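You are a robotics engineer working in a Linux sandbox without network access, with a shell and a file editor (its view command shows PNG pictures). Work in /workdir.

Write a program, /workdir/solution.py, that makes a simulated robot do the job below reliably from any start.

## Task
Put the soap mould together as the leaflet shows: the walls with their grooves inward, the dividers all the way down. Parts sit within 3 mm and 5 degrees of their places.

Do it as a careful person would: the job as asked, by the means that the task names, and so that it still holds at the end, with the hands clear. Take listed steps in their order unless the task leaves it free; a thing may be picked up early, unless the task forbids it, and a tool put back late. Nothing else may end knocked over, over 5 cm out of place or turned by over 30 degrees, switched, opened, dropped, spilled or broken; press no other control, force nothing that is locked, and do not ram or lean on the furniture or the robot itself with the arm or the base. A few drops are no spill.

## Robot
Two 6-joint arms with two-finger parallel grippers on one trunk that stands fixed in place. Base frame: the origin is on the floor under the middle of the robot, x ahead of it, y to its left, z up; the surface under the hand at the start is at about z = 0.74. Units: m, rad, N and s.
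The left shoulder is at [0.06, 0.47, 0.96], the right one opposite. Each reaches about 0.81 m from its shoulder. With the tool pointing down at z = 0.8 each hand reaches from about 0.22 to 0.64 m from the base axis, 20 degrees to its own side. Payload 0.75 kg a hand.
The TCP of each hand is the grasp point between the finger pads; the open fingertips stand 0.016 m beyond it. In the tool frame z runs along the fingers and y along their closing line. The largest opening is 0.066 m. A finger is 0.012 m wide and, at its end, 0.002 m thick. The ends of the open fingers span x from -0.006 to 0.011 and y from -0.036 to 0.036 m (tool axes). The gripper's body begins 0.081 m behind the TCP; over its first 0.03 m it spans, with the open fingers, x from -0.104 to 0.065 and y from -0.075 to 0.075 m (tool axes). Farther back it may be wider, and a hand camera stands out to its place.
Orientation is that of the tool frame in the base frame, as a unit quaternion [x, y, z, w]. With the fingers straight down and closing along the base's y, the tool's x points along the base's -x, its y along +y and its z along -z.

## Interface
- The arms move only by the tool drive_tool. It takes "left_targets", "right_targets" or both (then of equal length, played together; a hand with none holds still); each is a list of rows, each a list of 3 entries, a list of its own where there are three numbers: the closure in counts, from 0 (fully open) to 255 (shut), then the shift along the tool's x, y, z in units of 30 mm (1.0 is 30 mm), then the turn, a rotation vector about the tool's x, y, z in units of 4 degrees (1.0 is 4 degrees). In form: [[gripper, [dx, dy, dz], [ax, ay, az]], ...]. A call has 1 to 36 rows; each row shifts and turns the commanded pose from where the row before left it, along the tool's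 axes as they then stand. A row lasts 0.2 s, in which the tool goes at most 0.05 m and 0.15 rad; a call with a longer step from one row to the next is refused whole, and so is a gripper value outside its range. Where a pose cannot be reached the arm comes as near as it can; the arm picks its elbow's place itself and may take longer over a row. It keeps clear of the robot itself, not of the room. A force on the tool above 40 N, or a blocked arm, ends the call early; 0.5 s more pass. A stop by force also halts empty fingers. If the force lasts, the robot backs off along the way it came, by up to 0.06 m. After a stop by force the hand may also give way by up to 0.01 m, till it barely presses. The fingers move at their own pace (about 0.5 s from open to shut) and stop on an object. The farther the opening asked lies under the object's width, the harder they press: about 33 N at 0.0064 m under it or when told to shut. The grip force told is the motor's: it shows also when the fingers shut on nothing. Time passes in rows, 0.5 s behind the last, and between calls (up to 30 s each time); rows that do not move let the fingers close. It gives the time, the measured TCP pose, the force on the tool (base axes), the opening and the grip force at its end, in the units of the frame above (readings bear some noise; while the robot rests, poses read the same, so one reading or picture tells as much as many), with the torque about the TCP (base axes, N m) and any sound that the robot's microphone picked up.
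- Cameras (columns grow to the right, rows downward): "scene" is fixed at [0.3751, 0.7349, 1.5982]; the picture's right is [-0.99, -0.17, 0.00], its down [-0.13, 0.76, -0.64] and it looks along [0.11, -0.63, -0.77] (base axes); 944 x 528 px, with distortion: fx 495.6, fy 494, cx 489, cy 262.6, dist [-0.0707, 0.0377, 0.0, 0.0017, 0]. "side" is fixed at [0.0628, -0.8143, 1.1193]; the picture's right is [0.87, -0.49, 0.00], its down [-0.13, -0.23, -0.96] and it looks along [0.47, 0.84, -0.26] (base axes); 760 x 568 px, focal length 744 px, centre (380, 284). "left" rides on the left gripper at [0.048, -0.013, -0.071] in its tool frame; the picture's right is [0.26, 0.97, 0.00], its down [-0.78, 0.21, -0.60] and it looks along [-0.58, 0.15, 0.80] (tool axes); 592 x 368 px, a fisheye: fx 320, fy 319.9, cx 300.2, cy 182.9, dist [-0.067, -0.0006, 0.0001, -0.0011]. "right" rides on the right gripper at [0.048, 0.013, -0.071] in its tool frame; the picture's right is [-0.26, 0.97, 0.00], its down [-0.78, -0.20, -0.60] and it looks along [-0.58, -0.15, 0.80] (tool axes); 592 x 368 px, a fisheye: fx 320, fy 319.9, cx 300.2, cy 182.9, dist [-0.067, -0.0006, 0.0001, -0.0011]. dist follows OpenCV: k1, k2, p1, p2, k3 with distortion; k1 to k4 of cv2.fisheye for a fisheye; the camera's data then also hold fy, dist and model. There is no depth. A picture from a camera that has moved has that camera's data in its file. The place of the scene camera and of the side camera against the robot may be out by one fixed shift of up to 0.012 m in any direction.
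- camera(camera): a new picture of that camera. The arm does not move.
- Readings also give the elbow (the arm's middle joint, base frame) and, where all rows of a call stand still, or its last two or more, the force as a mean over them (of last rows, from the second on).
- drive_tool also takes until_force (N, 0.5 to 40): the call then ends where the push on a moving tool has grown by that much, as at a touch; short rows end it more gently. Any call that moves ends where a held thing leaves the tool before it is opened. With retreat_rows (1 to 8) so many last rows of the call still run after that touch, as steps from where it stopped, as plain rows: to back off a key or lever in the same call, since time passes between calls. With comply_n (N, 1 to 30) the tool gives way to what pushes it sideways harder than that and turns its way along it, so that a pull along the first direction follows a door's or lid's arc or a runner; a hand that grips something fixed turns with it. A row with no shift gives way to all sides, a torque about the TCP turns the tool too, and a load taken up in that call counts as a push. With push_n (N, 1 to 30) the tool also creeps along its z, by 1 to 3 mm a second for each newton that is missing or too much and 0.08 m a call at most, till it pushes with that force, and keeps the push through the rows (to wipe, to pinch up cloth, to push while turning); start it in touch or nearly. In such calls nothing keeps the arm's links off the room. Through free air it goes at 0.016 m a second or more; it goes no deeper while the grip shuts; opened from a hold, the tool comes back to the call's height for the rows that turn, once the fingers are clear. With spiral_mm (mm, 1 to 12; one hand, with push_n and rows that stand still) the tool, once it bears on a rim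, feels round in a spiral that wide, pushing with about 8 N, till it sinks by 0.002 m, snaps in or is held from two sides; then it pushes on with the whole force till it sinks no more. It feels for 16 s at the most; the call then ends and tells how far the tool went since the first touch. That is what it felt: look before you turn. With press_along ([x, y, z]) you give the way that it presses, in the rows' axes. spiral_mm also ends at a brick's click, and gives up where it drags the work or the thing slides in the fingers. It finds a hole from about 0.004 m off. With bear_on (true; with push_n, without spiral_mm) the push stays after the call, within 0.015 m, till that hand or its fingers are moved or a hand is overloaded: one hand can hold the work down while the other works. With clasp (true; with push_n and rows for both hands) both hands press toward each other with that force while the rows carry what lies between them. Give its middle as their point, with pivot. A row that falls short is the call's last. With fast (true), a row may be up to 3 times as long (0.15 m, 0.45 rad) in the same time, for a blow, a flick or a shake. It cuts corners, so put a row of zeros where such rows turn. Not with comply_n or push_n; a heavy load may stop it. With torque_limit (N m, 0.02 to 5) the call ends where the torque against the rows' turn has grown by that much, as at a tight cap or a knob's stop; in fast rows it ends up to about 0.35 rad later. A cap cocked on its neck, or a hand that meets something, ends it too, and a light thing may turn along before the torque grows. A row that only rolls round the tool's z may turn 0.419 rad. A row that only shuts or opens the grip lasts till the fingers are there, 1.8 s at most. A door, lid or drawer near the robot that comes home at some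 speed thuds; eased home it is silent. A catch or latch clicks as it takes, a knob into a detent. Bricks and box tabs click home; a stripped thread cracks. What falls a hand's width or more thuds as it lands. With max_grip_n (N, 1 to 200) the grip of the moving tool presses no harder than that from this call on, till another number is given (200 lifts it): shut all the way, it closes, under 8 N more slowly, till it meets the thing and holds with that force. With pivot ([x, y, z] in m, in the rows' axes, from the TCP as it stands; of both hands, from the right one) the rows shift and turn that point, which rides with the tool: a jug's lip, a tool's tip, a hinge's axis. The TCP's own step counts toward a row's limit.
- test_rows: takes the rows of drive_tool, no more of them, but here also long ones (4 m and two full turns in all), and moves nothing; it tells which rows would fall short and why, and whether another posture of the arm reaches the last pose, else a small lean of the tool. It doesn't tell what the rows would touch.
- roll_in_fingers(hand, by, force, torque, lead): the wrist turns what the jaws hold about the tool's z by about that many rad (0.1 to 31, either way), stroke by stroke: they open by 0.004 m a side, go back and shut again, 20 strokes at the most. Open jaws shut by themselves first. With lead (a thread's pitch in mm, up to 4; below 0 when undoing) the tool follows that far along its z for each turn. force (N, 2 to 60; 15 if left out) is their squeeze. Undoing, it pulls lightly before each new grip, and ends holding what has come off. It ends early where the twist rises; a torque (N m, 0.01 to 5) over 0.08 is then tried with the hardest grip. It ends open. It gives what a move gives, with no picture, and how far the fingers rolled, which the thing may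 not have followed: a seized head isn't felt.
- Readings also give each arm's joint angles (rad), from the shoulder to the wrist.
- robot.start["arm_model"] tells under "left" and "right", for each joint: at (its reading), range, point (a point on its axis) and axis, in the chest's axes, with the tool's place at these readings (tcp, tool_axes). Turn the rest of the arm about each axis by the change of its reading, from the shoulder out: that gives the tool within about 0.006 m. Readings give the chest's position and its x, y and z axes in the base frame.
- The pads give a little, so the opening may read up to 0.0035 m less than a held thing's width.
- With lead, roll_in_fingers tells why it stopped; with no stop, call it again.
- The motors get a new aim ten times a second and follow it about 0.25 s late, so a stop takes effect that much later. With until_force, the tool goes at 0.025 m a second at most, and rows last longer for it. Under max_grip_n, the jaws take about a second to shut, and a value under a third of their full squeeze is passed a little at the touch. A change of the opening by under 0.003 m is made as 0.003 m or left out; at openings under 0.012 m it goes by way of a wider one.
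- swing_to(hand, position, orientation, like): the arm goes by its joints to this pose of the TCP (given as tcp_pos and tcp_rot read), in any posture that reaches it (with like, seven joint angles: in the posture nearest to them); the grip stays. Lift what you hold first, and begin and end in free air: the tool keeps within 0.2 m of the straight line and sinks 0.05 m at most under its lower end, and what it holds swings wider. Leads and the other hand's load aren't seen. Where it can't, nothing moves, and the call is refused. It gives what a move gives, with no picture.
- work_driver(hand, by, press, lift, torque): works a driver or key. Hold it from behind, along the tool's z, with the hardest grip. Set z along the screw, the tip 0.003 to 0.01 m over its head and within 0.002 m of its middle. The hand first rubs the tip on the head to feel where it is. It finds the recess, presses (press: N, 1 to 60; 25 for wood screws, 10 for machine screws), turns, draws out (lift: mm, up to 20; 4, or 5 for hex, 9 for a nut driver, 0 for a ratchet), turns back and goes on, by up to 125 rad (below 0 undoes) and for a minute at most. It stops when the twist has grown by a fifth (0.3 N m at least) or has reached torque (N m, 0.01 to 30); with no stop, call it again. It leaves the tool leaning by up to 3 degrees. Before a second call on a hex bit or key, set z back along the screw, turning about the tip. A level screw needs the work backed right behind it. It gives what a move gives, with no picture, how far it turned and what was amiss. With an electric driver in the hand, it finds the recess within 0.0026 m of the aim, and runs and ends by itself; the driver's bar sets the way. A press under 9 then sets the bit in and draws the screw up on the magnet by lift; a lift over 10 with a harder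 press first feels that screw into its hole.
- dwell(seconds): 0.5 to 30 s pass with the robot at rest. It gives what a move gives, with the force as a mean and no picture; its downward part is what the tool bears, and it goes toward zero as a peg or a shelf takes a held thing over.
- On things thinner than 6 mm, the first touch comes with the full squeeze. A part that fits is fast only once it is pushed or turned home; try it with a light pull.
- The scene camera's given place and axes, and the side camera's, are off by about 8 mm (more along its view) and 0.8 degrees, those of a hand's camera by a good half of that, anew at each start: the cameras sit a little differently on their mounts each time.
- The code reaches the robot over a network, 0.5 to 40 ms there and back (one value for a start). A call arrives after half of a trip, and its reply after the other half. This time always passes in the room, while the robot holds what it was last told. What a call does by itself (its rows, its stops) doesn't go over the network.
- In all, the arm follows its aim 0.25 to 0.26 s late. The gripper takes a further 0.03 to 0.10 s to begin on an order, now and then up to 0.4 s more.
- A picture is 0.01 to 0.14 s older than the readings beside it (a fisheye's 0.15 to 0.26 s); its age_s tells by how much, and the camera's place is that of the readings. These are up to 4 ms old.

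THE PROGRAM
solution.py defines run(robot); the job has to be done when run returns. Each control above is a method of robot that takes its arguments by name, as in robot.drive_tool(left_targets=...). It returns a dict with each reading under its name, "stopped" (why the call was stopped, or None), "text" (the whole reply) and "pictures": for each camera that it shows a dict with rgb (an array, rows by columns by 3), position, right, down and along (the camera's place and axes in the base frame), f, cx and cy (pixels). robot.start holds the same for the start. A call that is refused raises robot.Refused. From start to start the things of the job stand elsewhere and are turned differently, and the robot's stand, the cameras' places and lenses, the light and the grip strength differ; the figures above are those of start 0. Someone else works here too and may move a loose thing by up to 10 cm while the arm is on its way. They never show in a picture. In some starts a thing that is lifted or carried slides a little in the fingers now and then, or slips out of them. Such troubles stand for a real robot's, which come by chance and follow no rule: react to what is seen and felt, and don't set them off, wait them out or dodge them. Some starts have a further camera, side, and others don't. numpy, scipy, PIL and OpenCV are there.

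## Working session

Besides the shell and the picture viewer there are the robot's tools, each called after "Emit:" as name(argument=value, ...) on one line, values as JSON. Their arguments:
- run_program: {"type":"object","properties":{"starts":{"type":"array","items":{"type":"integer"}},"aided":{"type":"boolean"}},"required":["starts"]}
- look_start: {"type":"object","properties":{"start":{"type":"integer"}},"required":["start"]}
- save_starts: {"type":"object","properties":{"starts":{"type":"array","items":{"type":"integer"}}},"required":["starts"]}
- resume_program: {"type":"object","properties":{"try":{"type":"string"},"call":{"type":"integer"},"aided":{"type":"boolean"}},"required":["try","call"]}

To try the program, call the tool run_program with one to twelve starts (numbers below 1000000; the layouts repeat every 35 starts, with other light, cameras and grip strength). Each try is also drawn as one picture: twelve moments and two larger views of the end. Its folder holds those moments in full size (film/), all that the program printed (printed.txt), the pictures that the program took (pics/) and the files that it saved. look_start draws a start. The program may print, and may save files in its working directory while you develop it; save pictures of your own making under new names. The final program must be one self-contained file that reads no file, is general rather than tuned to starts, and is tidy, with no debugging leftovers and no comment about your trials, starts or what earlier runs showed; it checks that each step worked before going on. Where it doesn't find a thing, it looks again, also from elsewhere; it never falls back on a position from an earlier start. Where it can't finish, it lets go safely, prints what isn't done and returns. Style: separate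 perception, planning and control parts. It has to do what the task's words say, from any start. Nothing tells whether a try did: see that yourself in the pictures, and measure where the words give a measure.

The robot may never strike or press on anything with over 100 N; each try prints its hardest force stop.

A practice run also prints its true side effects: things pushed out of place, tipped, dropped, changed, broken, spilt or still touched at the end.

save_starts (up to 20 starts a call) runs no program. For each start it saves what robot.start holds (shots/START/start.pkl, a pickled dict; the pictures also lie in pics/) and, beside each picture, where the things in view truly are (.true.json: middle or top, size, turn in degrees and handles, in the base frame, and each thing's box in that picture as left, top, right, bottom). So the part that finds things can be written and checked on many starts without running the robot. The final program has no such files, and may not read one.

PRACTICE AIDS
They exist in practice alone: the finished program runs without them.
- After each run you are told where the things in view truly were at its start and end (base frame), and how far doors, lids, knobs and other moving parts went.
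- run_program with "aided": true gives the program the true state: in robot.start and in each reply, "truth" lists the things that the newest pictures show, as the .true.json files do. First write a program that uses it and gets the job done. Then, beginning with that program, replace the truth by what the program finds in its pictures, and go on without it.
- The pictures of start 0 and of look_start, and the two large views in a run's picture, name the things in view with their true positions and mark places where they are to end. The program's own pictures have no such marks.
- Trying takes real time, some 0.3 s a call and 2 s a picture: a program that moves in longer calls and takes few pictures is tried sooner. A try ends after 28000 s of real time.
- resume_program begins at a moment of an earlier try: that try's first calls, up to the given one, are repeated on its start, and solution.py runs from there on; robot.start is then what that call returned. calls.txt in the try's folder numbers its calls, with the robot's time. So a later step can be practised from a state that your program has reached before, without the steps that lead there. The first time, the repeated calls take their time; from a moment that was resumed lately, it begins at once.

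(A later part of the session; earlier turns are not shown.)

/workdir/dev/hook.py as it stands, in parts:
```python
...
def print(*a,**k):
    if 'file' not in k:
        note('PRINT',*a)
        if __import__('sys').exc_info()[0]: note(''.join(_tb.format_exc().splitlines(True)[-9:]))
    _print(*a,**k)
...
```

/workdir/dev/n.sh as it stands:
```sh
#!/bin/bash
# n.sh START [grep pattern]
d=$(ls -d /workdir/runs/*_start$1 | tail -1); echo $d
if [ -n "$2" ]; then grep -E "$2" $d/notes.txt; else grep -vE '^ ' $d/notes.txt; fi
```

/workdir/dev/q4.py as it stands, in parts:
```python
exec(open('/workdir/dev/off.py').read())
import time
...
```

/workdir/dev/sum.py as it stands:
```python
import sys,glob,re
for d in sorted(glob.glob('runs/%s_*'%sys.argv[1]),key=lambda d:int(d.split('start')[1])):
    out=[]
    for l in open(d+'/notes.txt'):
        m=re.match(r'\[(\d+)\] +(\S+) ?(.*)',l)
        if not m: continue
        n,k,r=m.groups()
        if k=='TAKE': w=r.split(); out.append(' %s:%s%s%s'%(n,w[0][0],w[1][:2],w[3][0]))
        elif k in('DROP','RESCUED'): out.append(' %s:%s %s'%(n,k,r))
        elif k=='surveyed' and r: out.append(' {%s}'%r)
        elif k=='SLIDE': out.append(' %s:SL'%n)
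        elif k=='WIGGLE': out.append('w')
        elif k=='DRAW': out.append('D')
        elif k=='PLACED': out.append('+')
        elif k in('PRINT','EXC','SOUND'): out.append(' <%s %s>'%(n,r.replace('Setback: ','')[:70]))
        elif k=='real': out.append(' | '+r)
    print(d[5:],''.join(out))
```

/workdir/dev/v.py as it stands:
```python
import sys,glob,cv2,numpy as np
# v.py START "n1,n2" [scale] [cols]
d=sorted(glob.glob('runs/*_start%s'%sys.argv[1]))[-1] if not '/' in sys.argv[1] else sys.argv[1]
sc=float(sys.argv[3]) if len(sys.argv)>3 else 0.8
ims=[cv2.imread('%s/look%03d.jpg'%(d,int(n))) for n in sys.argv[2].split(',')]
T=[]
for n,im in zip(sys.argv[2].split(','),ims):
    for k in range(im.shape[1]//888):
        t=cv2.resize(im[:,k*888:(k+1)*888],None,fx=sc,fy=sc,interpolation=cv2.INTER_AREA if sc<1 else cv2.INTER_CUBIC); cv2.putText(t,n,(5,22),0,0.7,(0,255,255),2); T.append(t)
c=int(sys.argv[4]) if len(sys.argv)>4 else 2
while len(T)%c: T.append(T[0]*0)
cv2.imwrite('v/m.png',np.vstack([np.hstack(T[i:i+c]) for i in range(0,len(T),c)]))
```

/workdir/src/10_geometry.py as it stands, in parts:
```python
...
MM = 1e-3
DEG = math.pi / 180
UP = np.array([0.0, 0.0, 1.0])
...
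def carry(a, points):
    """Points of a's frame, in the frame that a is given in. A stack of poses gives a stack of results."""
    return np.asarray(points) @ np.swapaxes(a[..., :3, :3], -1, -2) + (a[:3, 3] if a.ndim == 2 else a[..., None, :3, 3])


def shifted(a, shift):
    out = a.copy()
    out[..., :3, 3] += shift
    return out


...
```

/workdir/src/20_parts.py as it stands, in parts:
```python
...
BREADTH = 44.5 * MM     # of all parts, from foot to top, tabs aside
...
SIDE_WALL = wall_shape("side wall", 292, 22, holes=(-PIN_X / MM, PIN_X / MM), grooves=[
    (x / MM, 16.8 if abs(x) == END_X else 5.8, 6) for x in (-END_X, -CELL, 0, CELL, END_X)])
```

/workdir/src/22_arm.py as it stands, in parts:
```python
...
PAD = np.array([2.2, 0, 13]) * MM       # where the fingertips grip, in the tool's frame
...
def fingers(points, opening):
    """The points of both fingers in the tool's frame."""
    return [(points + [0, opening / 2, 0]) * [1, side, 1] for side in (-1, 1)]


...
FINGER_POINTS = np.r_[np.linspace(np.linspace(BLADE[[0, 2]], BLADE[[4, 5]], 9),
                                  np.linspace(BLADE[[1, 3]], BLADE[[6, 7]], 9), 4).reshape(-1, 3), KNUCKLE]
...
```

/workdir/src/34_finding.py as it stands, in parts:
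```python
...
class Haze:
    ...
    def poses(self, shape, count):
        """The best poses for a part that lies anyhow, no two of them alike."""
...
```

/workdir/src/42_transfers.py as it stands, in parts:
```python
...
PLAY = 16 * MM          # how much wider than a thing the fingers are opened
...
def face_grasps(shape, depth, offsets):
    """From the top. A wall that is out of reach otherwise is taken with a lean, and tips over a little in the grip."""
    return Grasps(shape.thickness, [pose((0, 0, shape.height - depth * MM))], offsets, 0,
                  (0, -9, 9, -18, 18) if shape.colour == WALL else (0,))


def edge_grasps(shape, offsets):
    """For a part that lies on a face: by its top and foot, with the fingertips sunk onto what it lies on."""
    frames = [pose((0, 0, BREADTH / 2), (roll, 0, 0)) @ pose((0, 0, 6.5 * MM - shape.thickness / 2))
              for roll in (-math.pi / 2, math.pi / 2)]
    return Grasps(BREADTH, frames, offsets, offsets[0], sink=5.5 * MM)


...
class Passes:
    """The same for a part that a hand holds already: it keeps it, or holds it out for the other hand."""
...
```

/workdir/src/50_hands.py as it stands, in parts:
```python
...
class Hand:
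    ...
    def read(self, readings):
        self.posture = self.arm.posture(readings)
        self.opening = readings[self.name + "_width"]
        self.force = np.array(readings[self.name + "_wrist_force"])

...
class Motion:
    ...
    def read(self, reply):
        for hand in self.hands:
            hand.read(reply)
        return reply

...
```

Emit:
run_program(starts=[27,22,3,9], aided=true)

```text
start 27: the program ran to its end; ended at 518 s after 290 calls; force stops 0; side effects: none; picture: runs/020_start27/film.png
truly, at the start (base frame, m): soap mould base middle [0.491, -0.024, 0.765], turned -8.0 degrees; long side wall middle [0.474, 0.272, 0.762], turned 179.0 degrees; short end wall middle [0.658, 0.447, 0.762], turned 169.0 degrees; long side wall middle [0.572, 0.319, 0.762], turned -2.0 degrees; short end wall middle [0.473, 0.535, 0.762], turned -30.0 degrees; long divider middle [0.448, -0.232, 0.768], turned 24.0 degrees; short divider middle [0.467, -0.273, 0.777], turned 24.0 degrees; short divider middle [0.486, -0.315, 0.777], turned 24.0 degrees; short divider middle [0.505, -0.357, 0.777], turned 24.0 degrees; divider rack middle [0.476, -0.294, 0.754], turned -66.0 degrees
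truly, at the end (base frame, m): soap mould base middle [0.491, -0.024, 0.765], turned -8.0 degrees; long side wall middle [0.474, 0.271, 0.762], turned 178.0 degrees; short end wall middle [0.658, 0.447, 0.762], turned 169.0 degrees; long side wall middle [0.372, -0.481, 0.762], turned -1.0 degrees; short end wall middle [0.339, -0.284, 0.762], turned -92.0 degrees; long divider middle [0.272, -0.042, 0.762], turned 89.0 degrees; short divider middle [0.465, -0.27, 0.777], turned 24.0 degrees; short divider middle [0.484, -0.312, 0.777], turned 24.0 degrees; short divider middle [0.502, -0.354, 0.777], turned 24.0 degrees; divider rack middle [0.474, -0.29, 0.754], turned -66.0 degrees
The mould is complete.

start 22: the program ran to its end; ended at 284 s after 182 calls; force stops 0; side effects: none; picture: runs/020_start22/film.png
truly, at the start (base frame, m): soap mould base middle [0.477, -0.062, 0.765], turned 172.0 degrees; long side wall middle [0.491, 0.171, 0.762], turned 161.0 degrees; short end wall middle [0.414, 0.383, 0.762], turned 155.0 degrees; long side wall middle [0.615, 0.278, 0.762], turned 2.0 degrees; short end wall middle [0.733, 0.352, 0.762], turned 169.0 degrees; long divider middle [0.508, -0.28, 0.768], turned 25.0 degrees; short divider middle [0.528, -0.321, 0.777], turned 25.0 degrees; short divider middle [0.548, -0.363, 0.777], turned 25.0 degrees; short divider middle [0.567, -0.405, 0.777], turned 25.0 degrees; divider rack middle [0.538, -0.342, 0.754], turned -65.0 degrees
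truly, at the end (base frame, m): soap mould base middle [0.477, -0.062, 0.765], turned 172.0 degrees; long side wall middle [0.493, 0.173, 0.762], turned 162.0 degrees; short end wall middle [0.432, 0.386, 0.762], turned 157.0 degrees; long side wall middle [0.615, 0.278, 0.762], turned 2.0 degrees; short end wall middle [0.733, 0.352, 0.762], turned 169.0 degrees; long divider middle [0.508, -0.279, 0.768], turned 25.0 degrees; short divider middle [0.527, -0.32, 0.777], turned 25.0 degrees; short divider middle [0.531, -0.338, 0.792], turned 25.0 degrees; short divider middle [0.567, -0.404, 0.777], turned 25.0 degrees; divider rack middle [0.537, -0.341, 0.754], turned -65.0 degrees
The mould is complete.

start 3: the program ran to its end; ended at 588 s after 313 calls; force stops 0; side effects: none; picture: runs/020_start3/film.png
truly, at the start (base frame, m): soap mould base middle [0.512, -0.006, 0.765], turned 22.0 degrees; long side wall middle [0.661, 0.238, 0.762], turned -4.0 degrees; short end wall middle [0.612, 0.381, 0.762], turned -177.0 degrees; long side wall middle [0.593, 0.306, 0.762], turned -3.0 degrees; short end wall middle [0.58, 0.486, 0.762], turned -29.0 degrees; long divider middle [0.577, -0.286, 0.768], turned 19.0 degrees; short divider middle [0.592, -0.329, 0.777], turned 19.0 degrees; short divider middle [0.607, -0.373, 0.777], turned 19.0 degrees; short divider middle [0.622, -0.416, 0.777], turned 19.0 degrees; divider rack middle [0.6, -0.351, 0.754], turned -71.0 degrees
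truly, at the end (base frame, m): soap mould base middle [0.515, -0.003, 0.765], turned 21.0 degrees; long side wall middle [0.661, 0.236, 0.762], turned -3.0 degrees; short end wall middle [0.612, 0.381, 0.762], turned -177.0 degrees; long side wall middle [0.312, 0.405, 0.751], turned -57.0 degrees; short end wall middle [0.58, 0.486, 0.762], turned -29.0 degrees; long divider middle [0.298, 0.073, 0.742], turned -81.0 degrees; short divider middle [0.206, -0.035, 0.742], turned 89.0 degrees; short divider middle [0.607, -0.371, 0.777], turned 20.0 degrees; short divider middle [0.623, -0.414, 0.777], turned 20.0 degrees; divider rack middle [0.6, -0.35, 0.754], turned -70.0 degrees
Setback: the right hand's fingers are 16.7 mm apart
Setback: the short divider is not where it was
Setback: the side wall is not where it was
Setback: the left hand finds no way back
Setback: the left hand finds no way back
Not in place: side wall, side wall, end wall, end wall, long divider, short divider, short divider, short divider

start 9: the program ran to its end; ended at 716 s after 391 calls; force stops 0; side effects: none; picture: runs/020_start9/film.png
truly, at the start (base frame, m): soap mould base middle [0.486, -0.023, 0.765], turned -16.0 degrees; long side wall middle [0.55, 0.185, 0.762], turned 0.0 degrees; short end wall middle [0.477, 0.295, 0.762], turned -9.0 degrees; long side wall middle [0.57, 0.239, 0.762], turned -3.0 degrees; short end wall middle [0.45, 0.416, 0.762], turned -35.0 degrees; long divider middle [0.433, -0.331, 0.768], turned 34.0 degrees; short divider middle [0.458, -0.369, 0.777], turned 34.0 degrees; short divider middle [0.484, -0.407, 0.777], turned 34.0 degrees; short divider middle [0.509, -0.446, 0.777], turned 34.0 degrees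; divider rack middle [0.471, -0.388, 0.754], turned -56.0 degrees
truly, at the end (base frame, m): soap mould base middle [0.486, -0.023, 0.765], turned -16.0 degrees; long side wall middle [0.503, 0.419, 0.751], turned -45.0 degrees; short end wall middle [0.479, 0.277, 0.762], turned -3.0 degrees; long side wall middle [0.57, 0.239, 0.762], turned -3.0 degrees; short end wall middle [0.437, 0.395, 0.747], turned -36.0 degrees; long divider middle [0.272, -0.04, 0.762], turned -91.0 degrees; short divider middle [0.458, -0.368, 0.777], turned 34.0 degrees; short divider middle [0.483, -0.406, 0.777], turned 34.0 degrees; short divider middle [0.509, -0.445, 0.777], turned 34.0 degrees; divider rack middle [0.471, -0.388, 0.754], turned -56.0 degrees
Setback: the long divider is not where it was
Setback: the side wall is not where it was
Setback: the left hand finds no way back
Setback: not found: side wall, end wall, end wall
Setback: not found: side wall, end wall, end wall
Not in place: side wall, side wall, end wall, end wall, long divider, short divider, short divider, short divider
```

```bash
cd /workdir; python3 dev/sum.py 020
```

```text
020_start3  35:rloE 47:DROP long divider {LOOSE long divider [ 576. -315.  787.] [20. -0. 44.] LOOSE short divider [ 600. -325.  776.] [20. -1.  3.]} 84:rloE <94 the right hand's fingers are 16.7 mm apart> {LOOSE long divider [ 562. -306.  772.] [-158.   -0.   89.] LOOSE short divider [ 599. -322.  779.] [20.  0.  0.]} 133:rloE 143:lloA 173:RESCUED long divider 173:rshA <196 the short divider is not where it was> {LOOSE short divider [209. -34. 743.] [ 90.  -0. -90.]} 232:lsiE 245:DROP side wall {LOOSE side wall [577. 289. 751.] [ 2. -0. 89.] LOOSE short divider [208. -34. 742.] [ 90.   0. -90.]} 282:lsiE 294:rsiA <300 the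 side wall is not where it was> <302 the left hand finds no way back> <304 the left hand finds no way back> <313 Not in place: side wall, side wall, end wall, end wall, long divider, > | 597 s, cpu 68 s
020_start9  35:rloE 47:DROP long divider {LOOSE long divider [ 398. -296.  743.] [-144.   -0.  -91.]} 84:rloE 94:lloA <119 the long divider is not where it was> {LOOSE long divider [382. 498. 742.] [-0. -0. 91.]} 155:lloE 166:rloA 190:RESCUED long divider 190:lenE 204:DROP end wall 241:lsiE 254:DROP side wall {LOOSE side wall [532. 162. 751.] [ 5. -0. 89.]} 292:lsiE 303:rsiA <308 the side wall is not where it was> <310 the left hand finds no way back> {LOOSE side wall [567. 246. 763.] [-4.  0. -0.] LOOSE end wall [446. 423. 763.] [-36.  -0.  -0.] LOOSE end wall [477. 283. 763.] [-3. -0.  0.]} <348 not found: side wall, end wall, end wall> {LOOSE side wall [567. 246. 763.] [-4.  0. -0.] LOOSE end wall [446. 423. 763.] [-36.  -0.  -0.] LOOSE end wall [477. 283. 763.] [-3. -0.  0.]} <382 not found: side wall, end wall, end wall> <391 Not in place: side wall, side wall, end wall, end wall, long divider, > | 803 s, cpu 105 s
020_start22  35:lenE 47:DROP end wall 84:rshE 96:DROP short divider {LOOSE short divider [ 532. -338.  794.] [-155.    0.   42.]} 133:lsiE 145:DROP side wall {LOOSE short divider [ 532. -338.  793.] [-155.    0.   42.]} <182 The mould is complete.> | 281 s, cpu 34 s
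020_start27  35:rloE 48:DROP long divider {LOOSE long divider [ 452. -208.  771.] [-156.   -0.   91.]} 85:rloE 95:lloA 119:RESCUED long divider 119:lenE 132:DROP end wall {LOOSE end wall [461. 505. 748.] [-34.   0.  91.]} 169:lenE 179:renA 203:RESCUED end wall 203:lsiE 216:DROP side wall {LOOSE side wall [584. 343. 751.] [  2.  -0. -90.]} 253:lsiE 264:rsiA 290:RESCUED side wall <290 The mould is complete.> | 513 s, cpu 43 s
```

View /workdir/runs/020_start27/film.png

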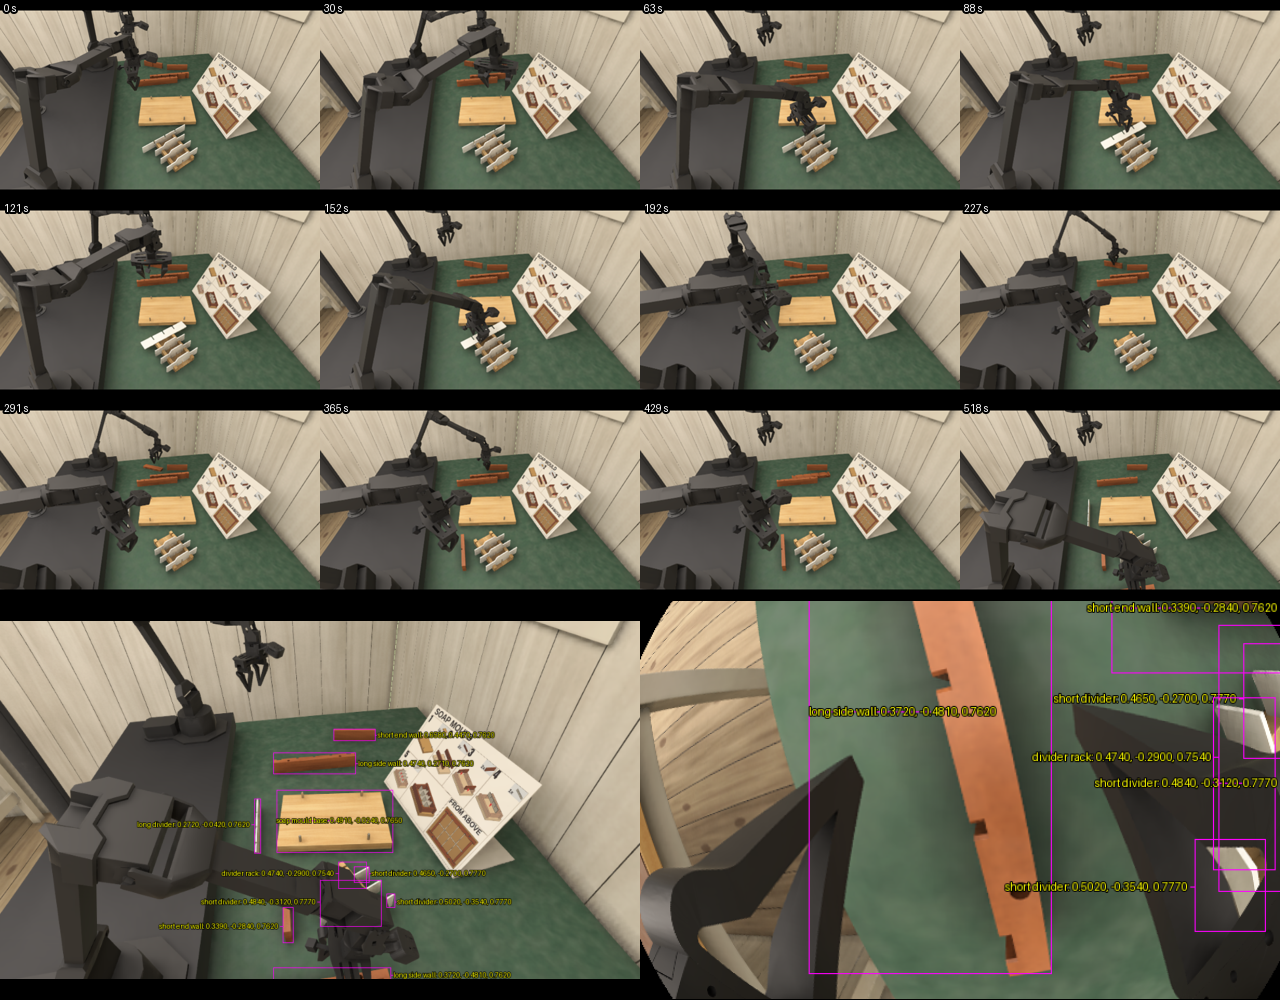

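```bash
cd /workdir; dev/n.sh 3 . | grep -E '^\[(28[2-9]|29|30)' | cut -c1-200; dev/n.sh 9 . | grep -E '^\[(29[2-9]|30|31)' | cut -c1-200; ls runs/020_start3/look29* runs/020_start3/look30* runs/020_start9/look30*; python3 dev/v.py 3 "300" 0.8; cp v/m.png v/a.png;  python3 dev/v.py 9 "308" 0.8; python3 -c "
import cv2,numpy as np;cv2.imwrite('v/m.png',np.vstack([cv2.imread('v/a.png'),cv2.imread('v/m.png')]))"
```

```text
[282]   find side wall
[282]   surveyed LOOSE side wall [577. 289. 751.] [ 2. -0. 89.] LOOSE short divider [208. -34. 742.] [ 90.   0. -90.]
[282] FALLEN left side wall EDGE c3.9 off-76 tilt15 lean0
[282] TAKE left side wall EDGE c3.9 off-76 tilt15 lean0
[286]   look side  127/130 corr l[-0.1 -0.1 -0.2]
[289]       reach l [[3.3,1.3,1.6],[0.1,-0.0,1.1]]
[291]   look side  133/133 corr l[ 0.1 -0.2 -0.2]
[292]   closed in [ 0.32  0.2  -2.03] rot [-0.15 -0.11 -0.  ]
[294]   taken w44.6 grip [ 0.22 -2.04 -0.  ]
[294] ONWARD right side wall ASIDE [ 0.45 -0.44] c17.2 off13 tilt-0 lean0 MEET [ 0.32 -0.05  0.9 ] [-75. -18.  52.]
[294] TAKE right side wall ASIDE [ 0.45 -0.44] c17.2 off13 tilt-0 lean0 MEET [ 0.32 -0.05  0.9 ] [-75. -18.  52.]
[300]   look side  11/392 corr r[0. 0. 0.] l[0. 0. 0.]
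[300] PRINT Setback: the side wall is not where it was
[300]     fit = self.eyes.look(lookers, [part])
[302] LOOK ROUND
[302] PRINT Setback: the left hand finds no way back
[302]     ~~~~~~~~~~~~~^^
[304] LOOK ROUND
[304] PRINT Setback: the left hand finds no way back
[304]     ~~~~~~~~~~~~~^^
[292]   find side wall
[292]   surveyed LOOSE side wall [532. 162. 751.] [ 5. -0. 89.]
[292] FALLEN left side wall EDGE c0.6 off-42 tilt-0 lean0
[292] TAKE left side wall EDGE c0.6 off-42 tilt-0 lean0
[296]   look side  127/140 corr l[-0.7  0.6 -1.4]
[298]       reach l [[0.0,1.0,1.0]]
[300]   look side  136/151 corr l[-0.5  0.2 -0.7]
[301]   closed in [-1.83  0.88 -1.49] rot [-0.1  -0.43  2.07]
[303]   taken w44.8 grip [ 1.83 -1.49  0.  ]
[303] ONWARD right side wall ASIDE [ 0.35 -0.28] c17.5 off25 tilt-10 lean0 MEET [ 0.32 -0.05  0.9 ] [ 45. -18.  38.]
[303] TAKE right side wall ASIDE [ 0.35 -0.28] c17.5 off25 tilt-10 lean0 MEET [ 0.32 -0.05  0.9 ] [ 45. -18.  38.]
[308]   look side  97/411 corr r[0. 0. 0.] l[0. 0. 0.]
[308] PRINT Setback: the side wall is not where it was
[308]     fit = self.eyes.look(lookers, [part])
[310] LOOK ROUND
[310] PRINT Setback: the left hand finds no way back
[310]     ~~~~~~~~~~~~~^^
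[312] LOOK ROUND
runs/020_start3/look291.jpg
runs/020_start3/look300.jpg
runs/020_start9/look300.jpg
runs/020_start9/look308.jpg
```

View /workdir/v/m.png

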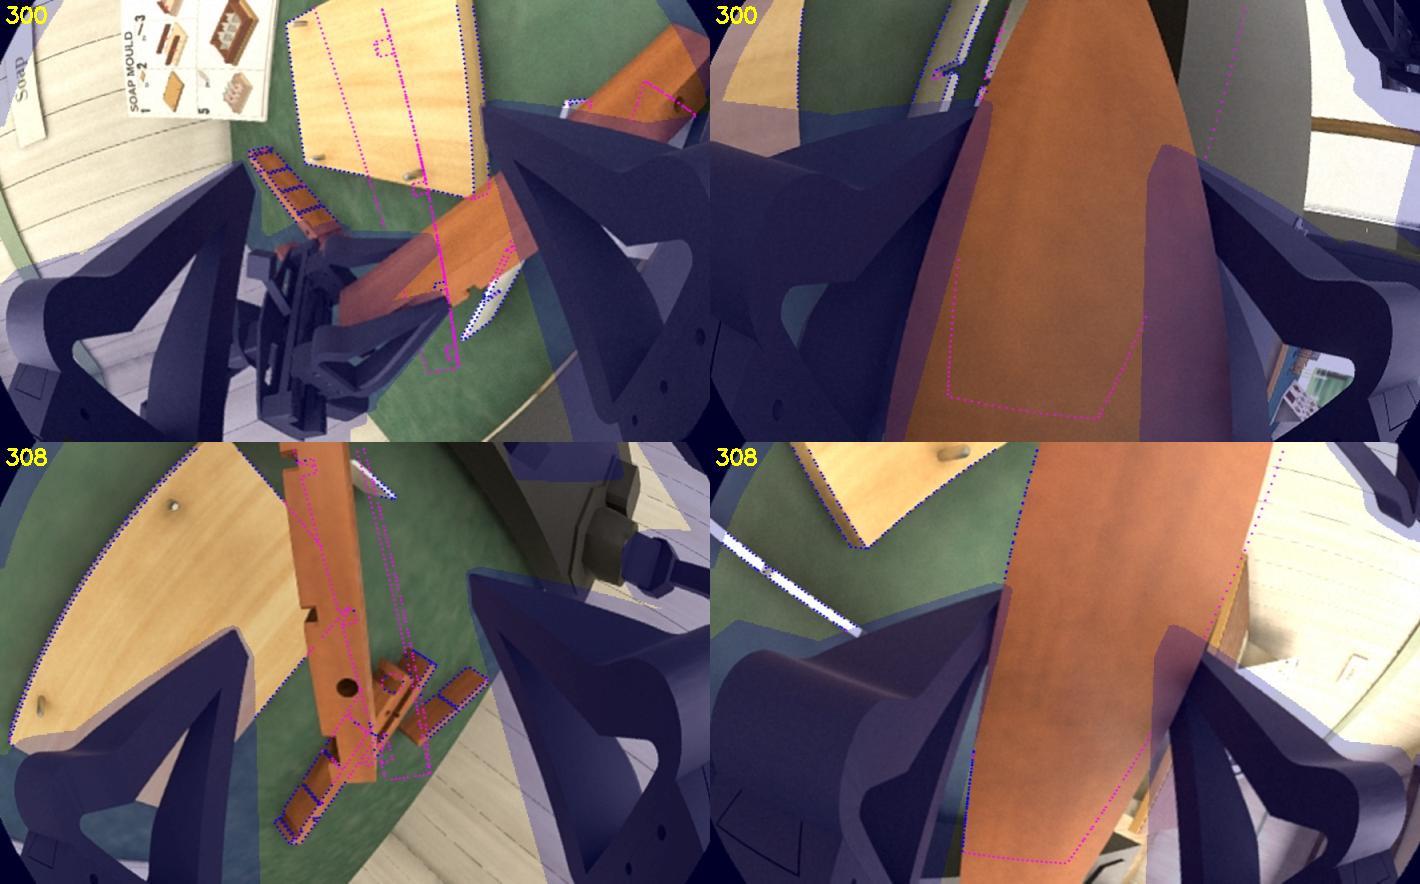

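```bash
cd /workdir; dev/n.sh 27 'TAKE|look side|taken' | tail -12| cut -c1-200; cat > dev/q5.py <<'E'
exec(open('/workdir/dev/off.py').read())
B=Passes.BODY
def gr(o): return np.concatenate([B,*fingers(FINGER_POINTS,o)])
G=face_grasps(SIDE_WALL,20,(13,25,34,42))
E=edge_grasps(SIDE_WALL,(8,16,24))
offs=carry(G.poses,[PAD])[:,0,0]; tl=np.arcsin(G.poses[:,0,2])/DEG; xs=np.sign(G.poses[:,0,0])
for g in E.poses[:len(E.poses)//2]:
    o=carry(g,PAD)[0]; t=math.asin(g[0,2])/DEG
    if o>0 or abs(round(t))%15: continue
    tree=cKDTree(carry(g,gr(BREADTH+PLAY))); T=gr(G.opening); out=[]
    d=np.array([min(tree.query(carry(shifted(p,b*MM*UP),T))[0].min() for b in (0,25,50)) if offs[k]>0 and abs(round(tl[k]))%10==0 else 0 for k,p in enumerate(G.poses)])
    for oo in (13,25,34,42):
        m=np.abs(offs*1000-oo)<1
        out.append('%d: '%oo+' '.join('%s%+.0f=%.0f'%('+-'[int(xs[k]<0)],tl[k],d[k]*1000) for k in np.flatnonzero(m&(d>0.016))))
    print('giver off %.0f tilt %.0f x%+d'%(o*1000,t,np.sign(g[0,0])),' | '.join(out))
E
python3 dev/q5.py
```

```text
[207]   look side  175/177 corr l[ 0.4 -0.1 -0.8]
[212]   look side  194/199 corr l[ 0.2 -0.3 -1. ]
[215]   taken w21.4 grip [-1.48  0.   -2.03]
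[253] TAKE left side wall EDGE c0.5 off-42 tilt0 lean0
[256]   look side  280/322 corr l[-0.2 -1.   0.1]
[261]   look side  326/333 corr l[ 0.  -0.6 -0.3]
[264]   taken w44.4 grip [-1.27  2.19  0.  ]
[264] TAKE right side wall ASIDE [ 0.38 -0.48] c18.4 off25 tilt-20 lean0 MEET [ 0.32 -0.05  0.9 ] [-105.   18.  -38.]
[270]   look side  372/485 corr r[-0.2 -0.  -1. ] l[ 0.1 -0.1  1.6]
[276]   look side  452/472 corr r[ 0.  -0.1 -1. ] l[-0.1 -0.1  1.2]
[282]   taken w21.4 grip [0.37 0.   0.31]
[290]   look side  289/299 corr r[0.2 0.2 1. ]
giver off -8 tilt -30 x-1 13:  | 25:  | 34:  | 42: 
giver off -8 tilt -15 x-1 13:  | 25:  | 34:  | 42: 
giver off -8 tilt 0 x-1 13:  | 25:  | 34:  | 42: --30=17
giver off -8 tilt 15 x-1 13:  | 25:  | 34: --30=24 --20=21 +-30=20 | 42: --30=31 --20=28 --10=19 +-20=20 +-30=28
giver off -8 tilt 30 x-1 13:  | 25: --30=22 --20=22 --10=18 +-30=22 | 34: --30=31 --20=31 --10=25 +-20=23 +-30=31 | 42: --30=39 --20=39 --10=33 -+0=22 +-10=23 +-20=31 +-30=39
giver off -8 tilt 30 x+1 13:  | 25: --30=26 --20=26 --10=24 -+0=17 +-20=21 +-30=26 | 34: --30=35 --20=35 --10=33 -+0=24 +-10=21 +-20=30 +-30=35 | 42: --30=42 --20=42 --10=40 -+0=30 -+10=20 +-0=18 +-10=29 +-20=37 +-30=42
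giver off -8 tilt 15 x+1 13:  | 25: --30=22 --20=20 +-30=22 | 34: --30=31 --20=29 --10=19 +-20=23 +-30=31 | 42: --30=39 --20=37 --10=27 -+0=17 +-10=17 +-20=28 +-30=39
giver off -8 tilt -0 x+1 13:  | 25:  | 34: --30=23 +-30=17 | 42: --30=31 --20=21 +-30=23
giver off -8 tilt -15 x+1 13:  | 25:  | 34:  | 42: 
giver off -8 tilt -30 x+1 13:  | 25:  | 34:  | 42: 
giver off -16 tilt -30 x-1 13:  | 25:  | 34:  | 42: 
giver off -16 tilt -15 x-1 13:  | 25:  | 34:  | 42: 
giver off -16 tilt 0 x-1 13:  | 25:  | 34: --30=17 | 42: --30=24 +-30=20
giver off -16 tilt 15 x-1 13:  | 25: --30=23 --20=21 +-30=19 | 34: --30=31 --20=28 --10=19 +-20=20 +-30=28 | 42: --30=39 --20=35 --10=25 +-10=18 +-20=27 +-30=36
giver off -16 tilt 30 x-1 13: --30=18 --20=18 +-30=18 | 25: --30=30 --20=30 --10=25 +-20=22 +-30=30 | 34: --30=39 --20=39 --10=33 -+0=22 +-10=23 +-20=31 +-30=39 | 42: --30=47 --20=47 --10=40 -+0=30 -+10=20 +-0=19 +-10=30 +-20=39 +-30=47
giver off -16 tilt 30 x+1 13: --30=22 --20=23 --10=20 +-20=17 +-30=22 | 25: --30=34 --20=34 --10=32 -+0=23 +-10=21 +-20=29 +-30=34 | 34: --30=42 --20=42 --10=40 -+0=30 -+10=20 +-0=18 +-10=29 +-20=37 +-30=42 | 42: --30=50 --20=50 --10=48 -+0=37 -+10=27 -+20=17 +-0=24 +-10=36 +-20=45 +-30=50
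giver off -16 tilt 15 x+1 13: --30=18 --20=17 +-30=18 | 25: --30=30 --20=28 --10=18 +-20=22 +-30=30 | 34: --30=39 --20=37 --10=27 -+0=17 +-10=17 +-20=28 +-30=39 | 42: --30=47 --20=45 --10=34 -+0=24 +-10=23 +-20=35 +-30=47
giver off -16 tilt -0 x+1 13:  | 25: --30=22 +-30=16 | 34: --30=31 --20=21 +-30=23 | 42: --30=38 --20=29 --10=18 +-20=20 +-30=30
giver off -16 tilt -15 x+1 13:  | 25:  | 34:  | 42: --30=22
giver off -16 tilt -30 x+1 13:  | 25:  | 34:  | 42: 
giver off -24 tilt -30 x-1 13:  | 25:  | 34:  | 42: 
giver off -24 tilt -15 x-1 13:  | 25:  | 34:  | 42: 
giver off -24 tilt 0 x-1 13:  | 25: --30=16 | 34: --30=24 +-30=20 | 42: --30=31 --20=22 +-20=19 +-30=27
giver off -24 tilt 15 x-1 13: --30=19 --20=18 | 25: --30=30 --20=27 --10=18 +-20=19 +-30=27 | 34: --30=39 --20=35 --10=25 +-10=18 +-20=27 +-30=36 | 42: --30=46 --20=42 --10=32 -+0=22 +-10=25 +-20=34 +-30=43
giver off -24 tilt 30 x-1 13: --30=26 --20=26 --10=21 +-20=19 +-30=26 | 25: --30=38 --20=38 --10=32 -+0=21 +-10=22 +-20=30 +-30=38 | 34: --30=47 --20=47 --10=40 -+0=30 -+10=20 +-0=19 +-10=30 +-20=39 +-30=47 | 42: --30=55 --20=55 --10=48 -+0=37 -+10=27 +-0=25 +-10=37 +-20=47 +-30=55
giver off -24 tilt 30 x+1 13: --30=30 --20=30 --10=28 -+0=20 +-10=17 +-20=25 +-30=30 | 25: --30=41 --20=41 --10=39 -+0=30 -+10=19 +-0=17 +-10=28 +-20=36 +-30=41 | 34: --30=50 --20=50 --10=48 -+0=37 -+10=27 -+20=17 +-0=24 +-10=36 +-20=45 +-30=50 | 42: --30=57 --20=57 --10=55 -+0=41 -+10=29 -+20=18 ++10=21 +-0=32 +-10=44 +-20=52 +-30=57
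giver off -24 tilt 15 x+1 13: --30=26 --20=24 +-20=19 +-30=26 | 25: --30=38 --20=36 --10=26 -+0=16 +-10=16 +-20=28 +-30=38 | 34: --30=47 --20=45 --10=34 -+0=24 +-10=23 +-20=35 +-30=47 | 42: --30=55 --20=52 --10=42 -+0=32 -+10=20 +-0=17 +-10=29 +-20=42 +-30=54
giver off -24 tilt -0 x+1 13: --30=18 | 25: --30=30 --20=20 +-30=22 | 34: --30=38 --20=29 --10=18 +-20=20 +-30=30 | 42: --30=45 --20=37 --10=26 -+0=17 +-20=27 +-30=38
giver off -24 tilt -15 x+1 13:  | 25:  | 34: --30=22 | 42: --30=30 --20=19 +-30=23
giver off -24 tilt -30 x+1 13:  | 25:  | 34:  | 42: 
```

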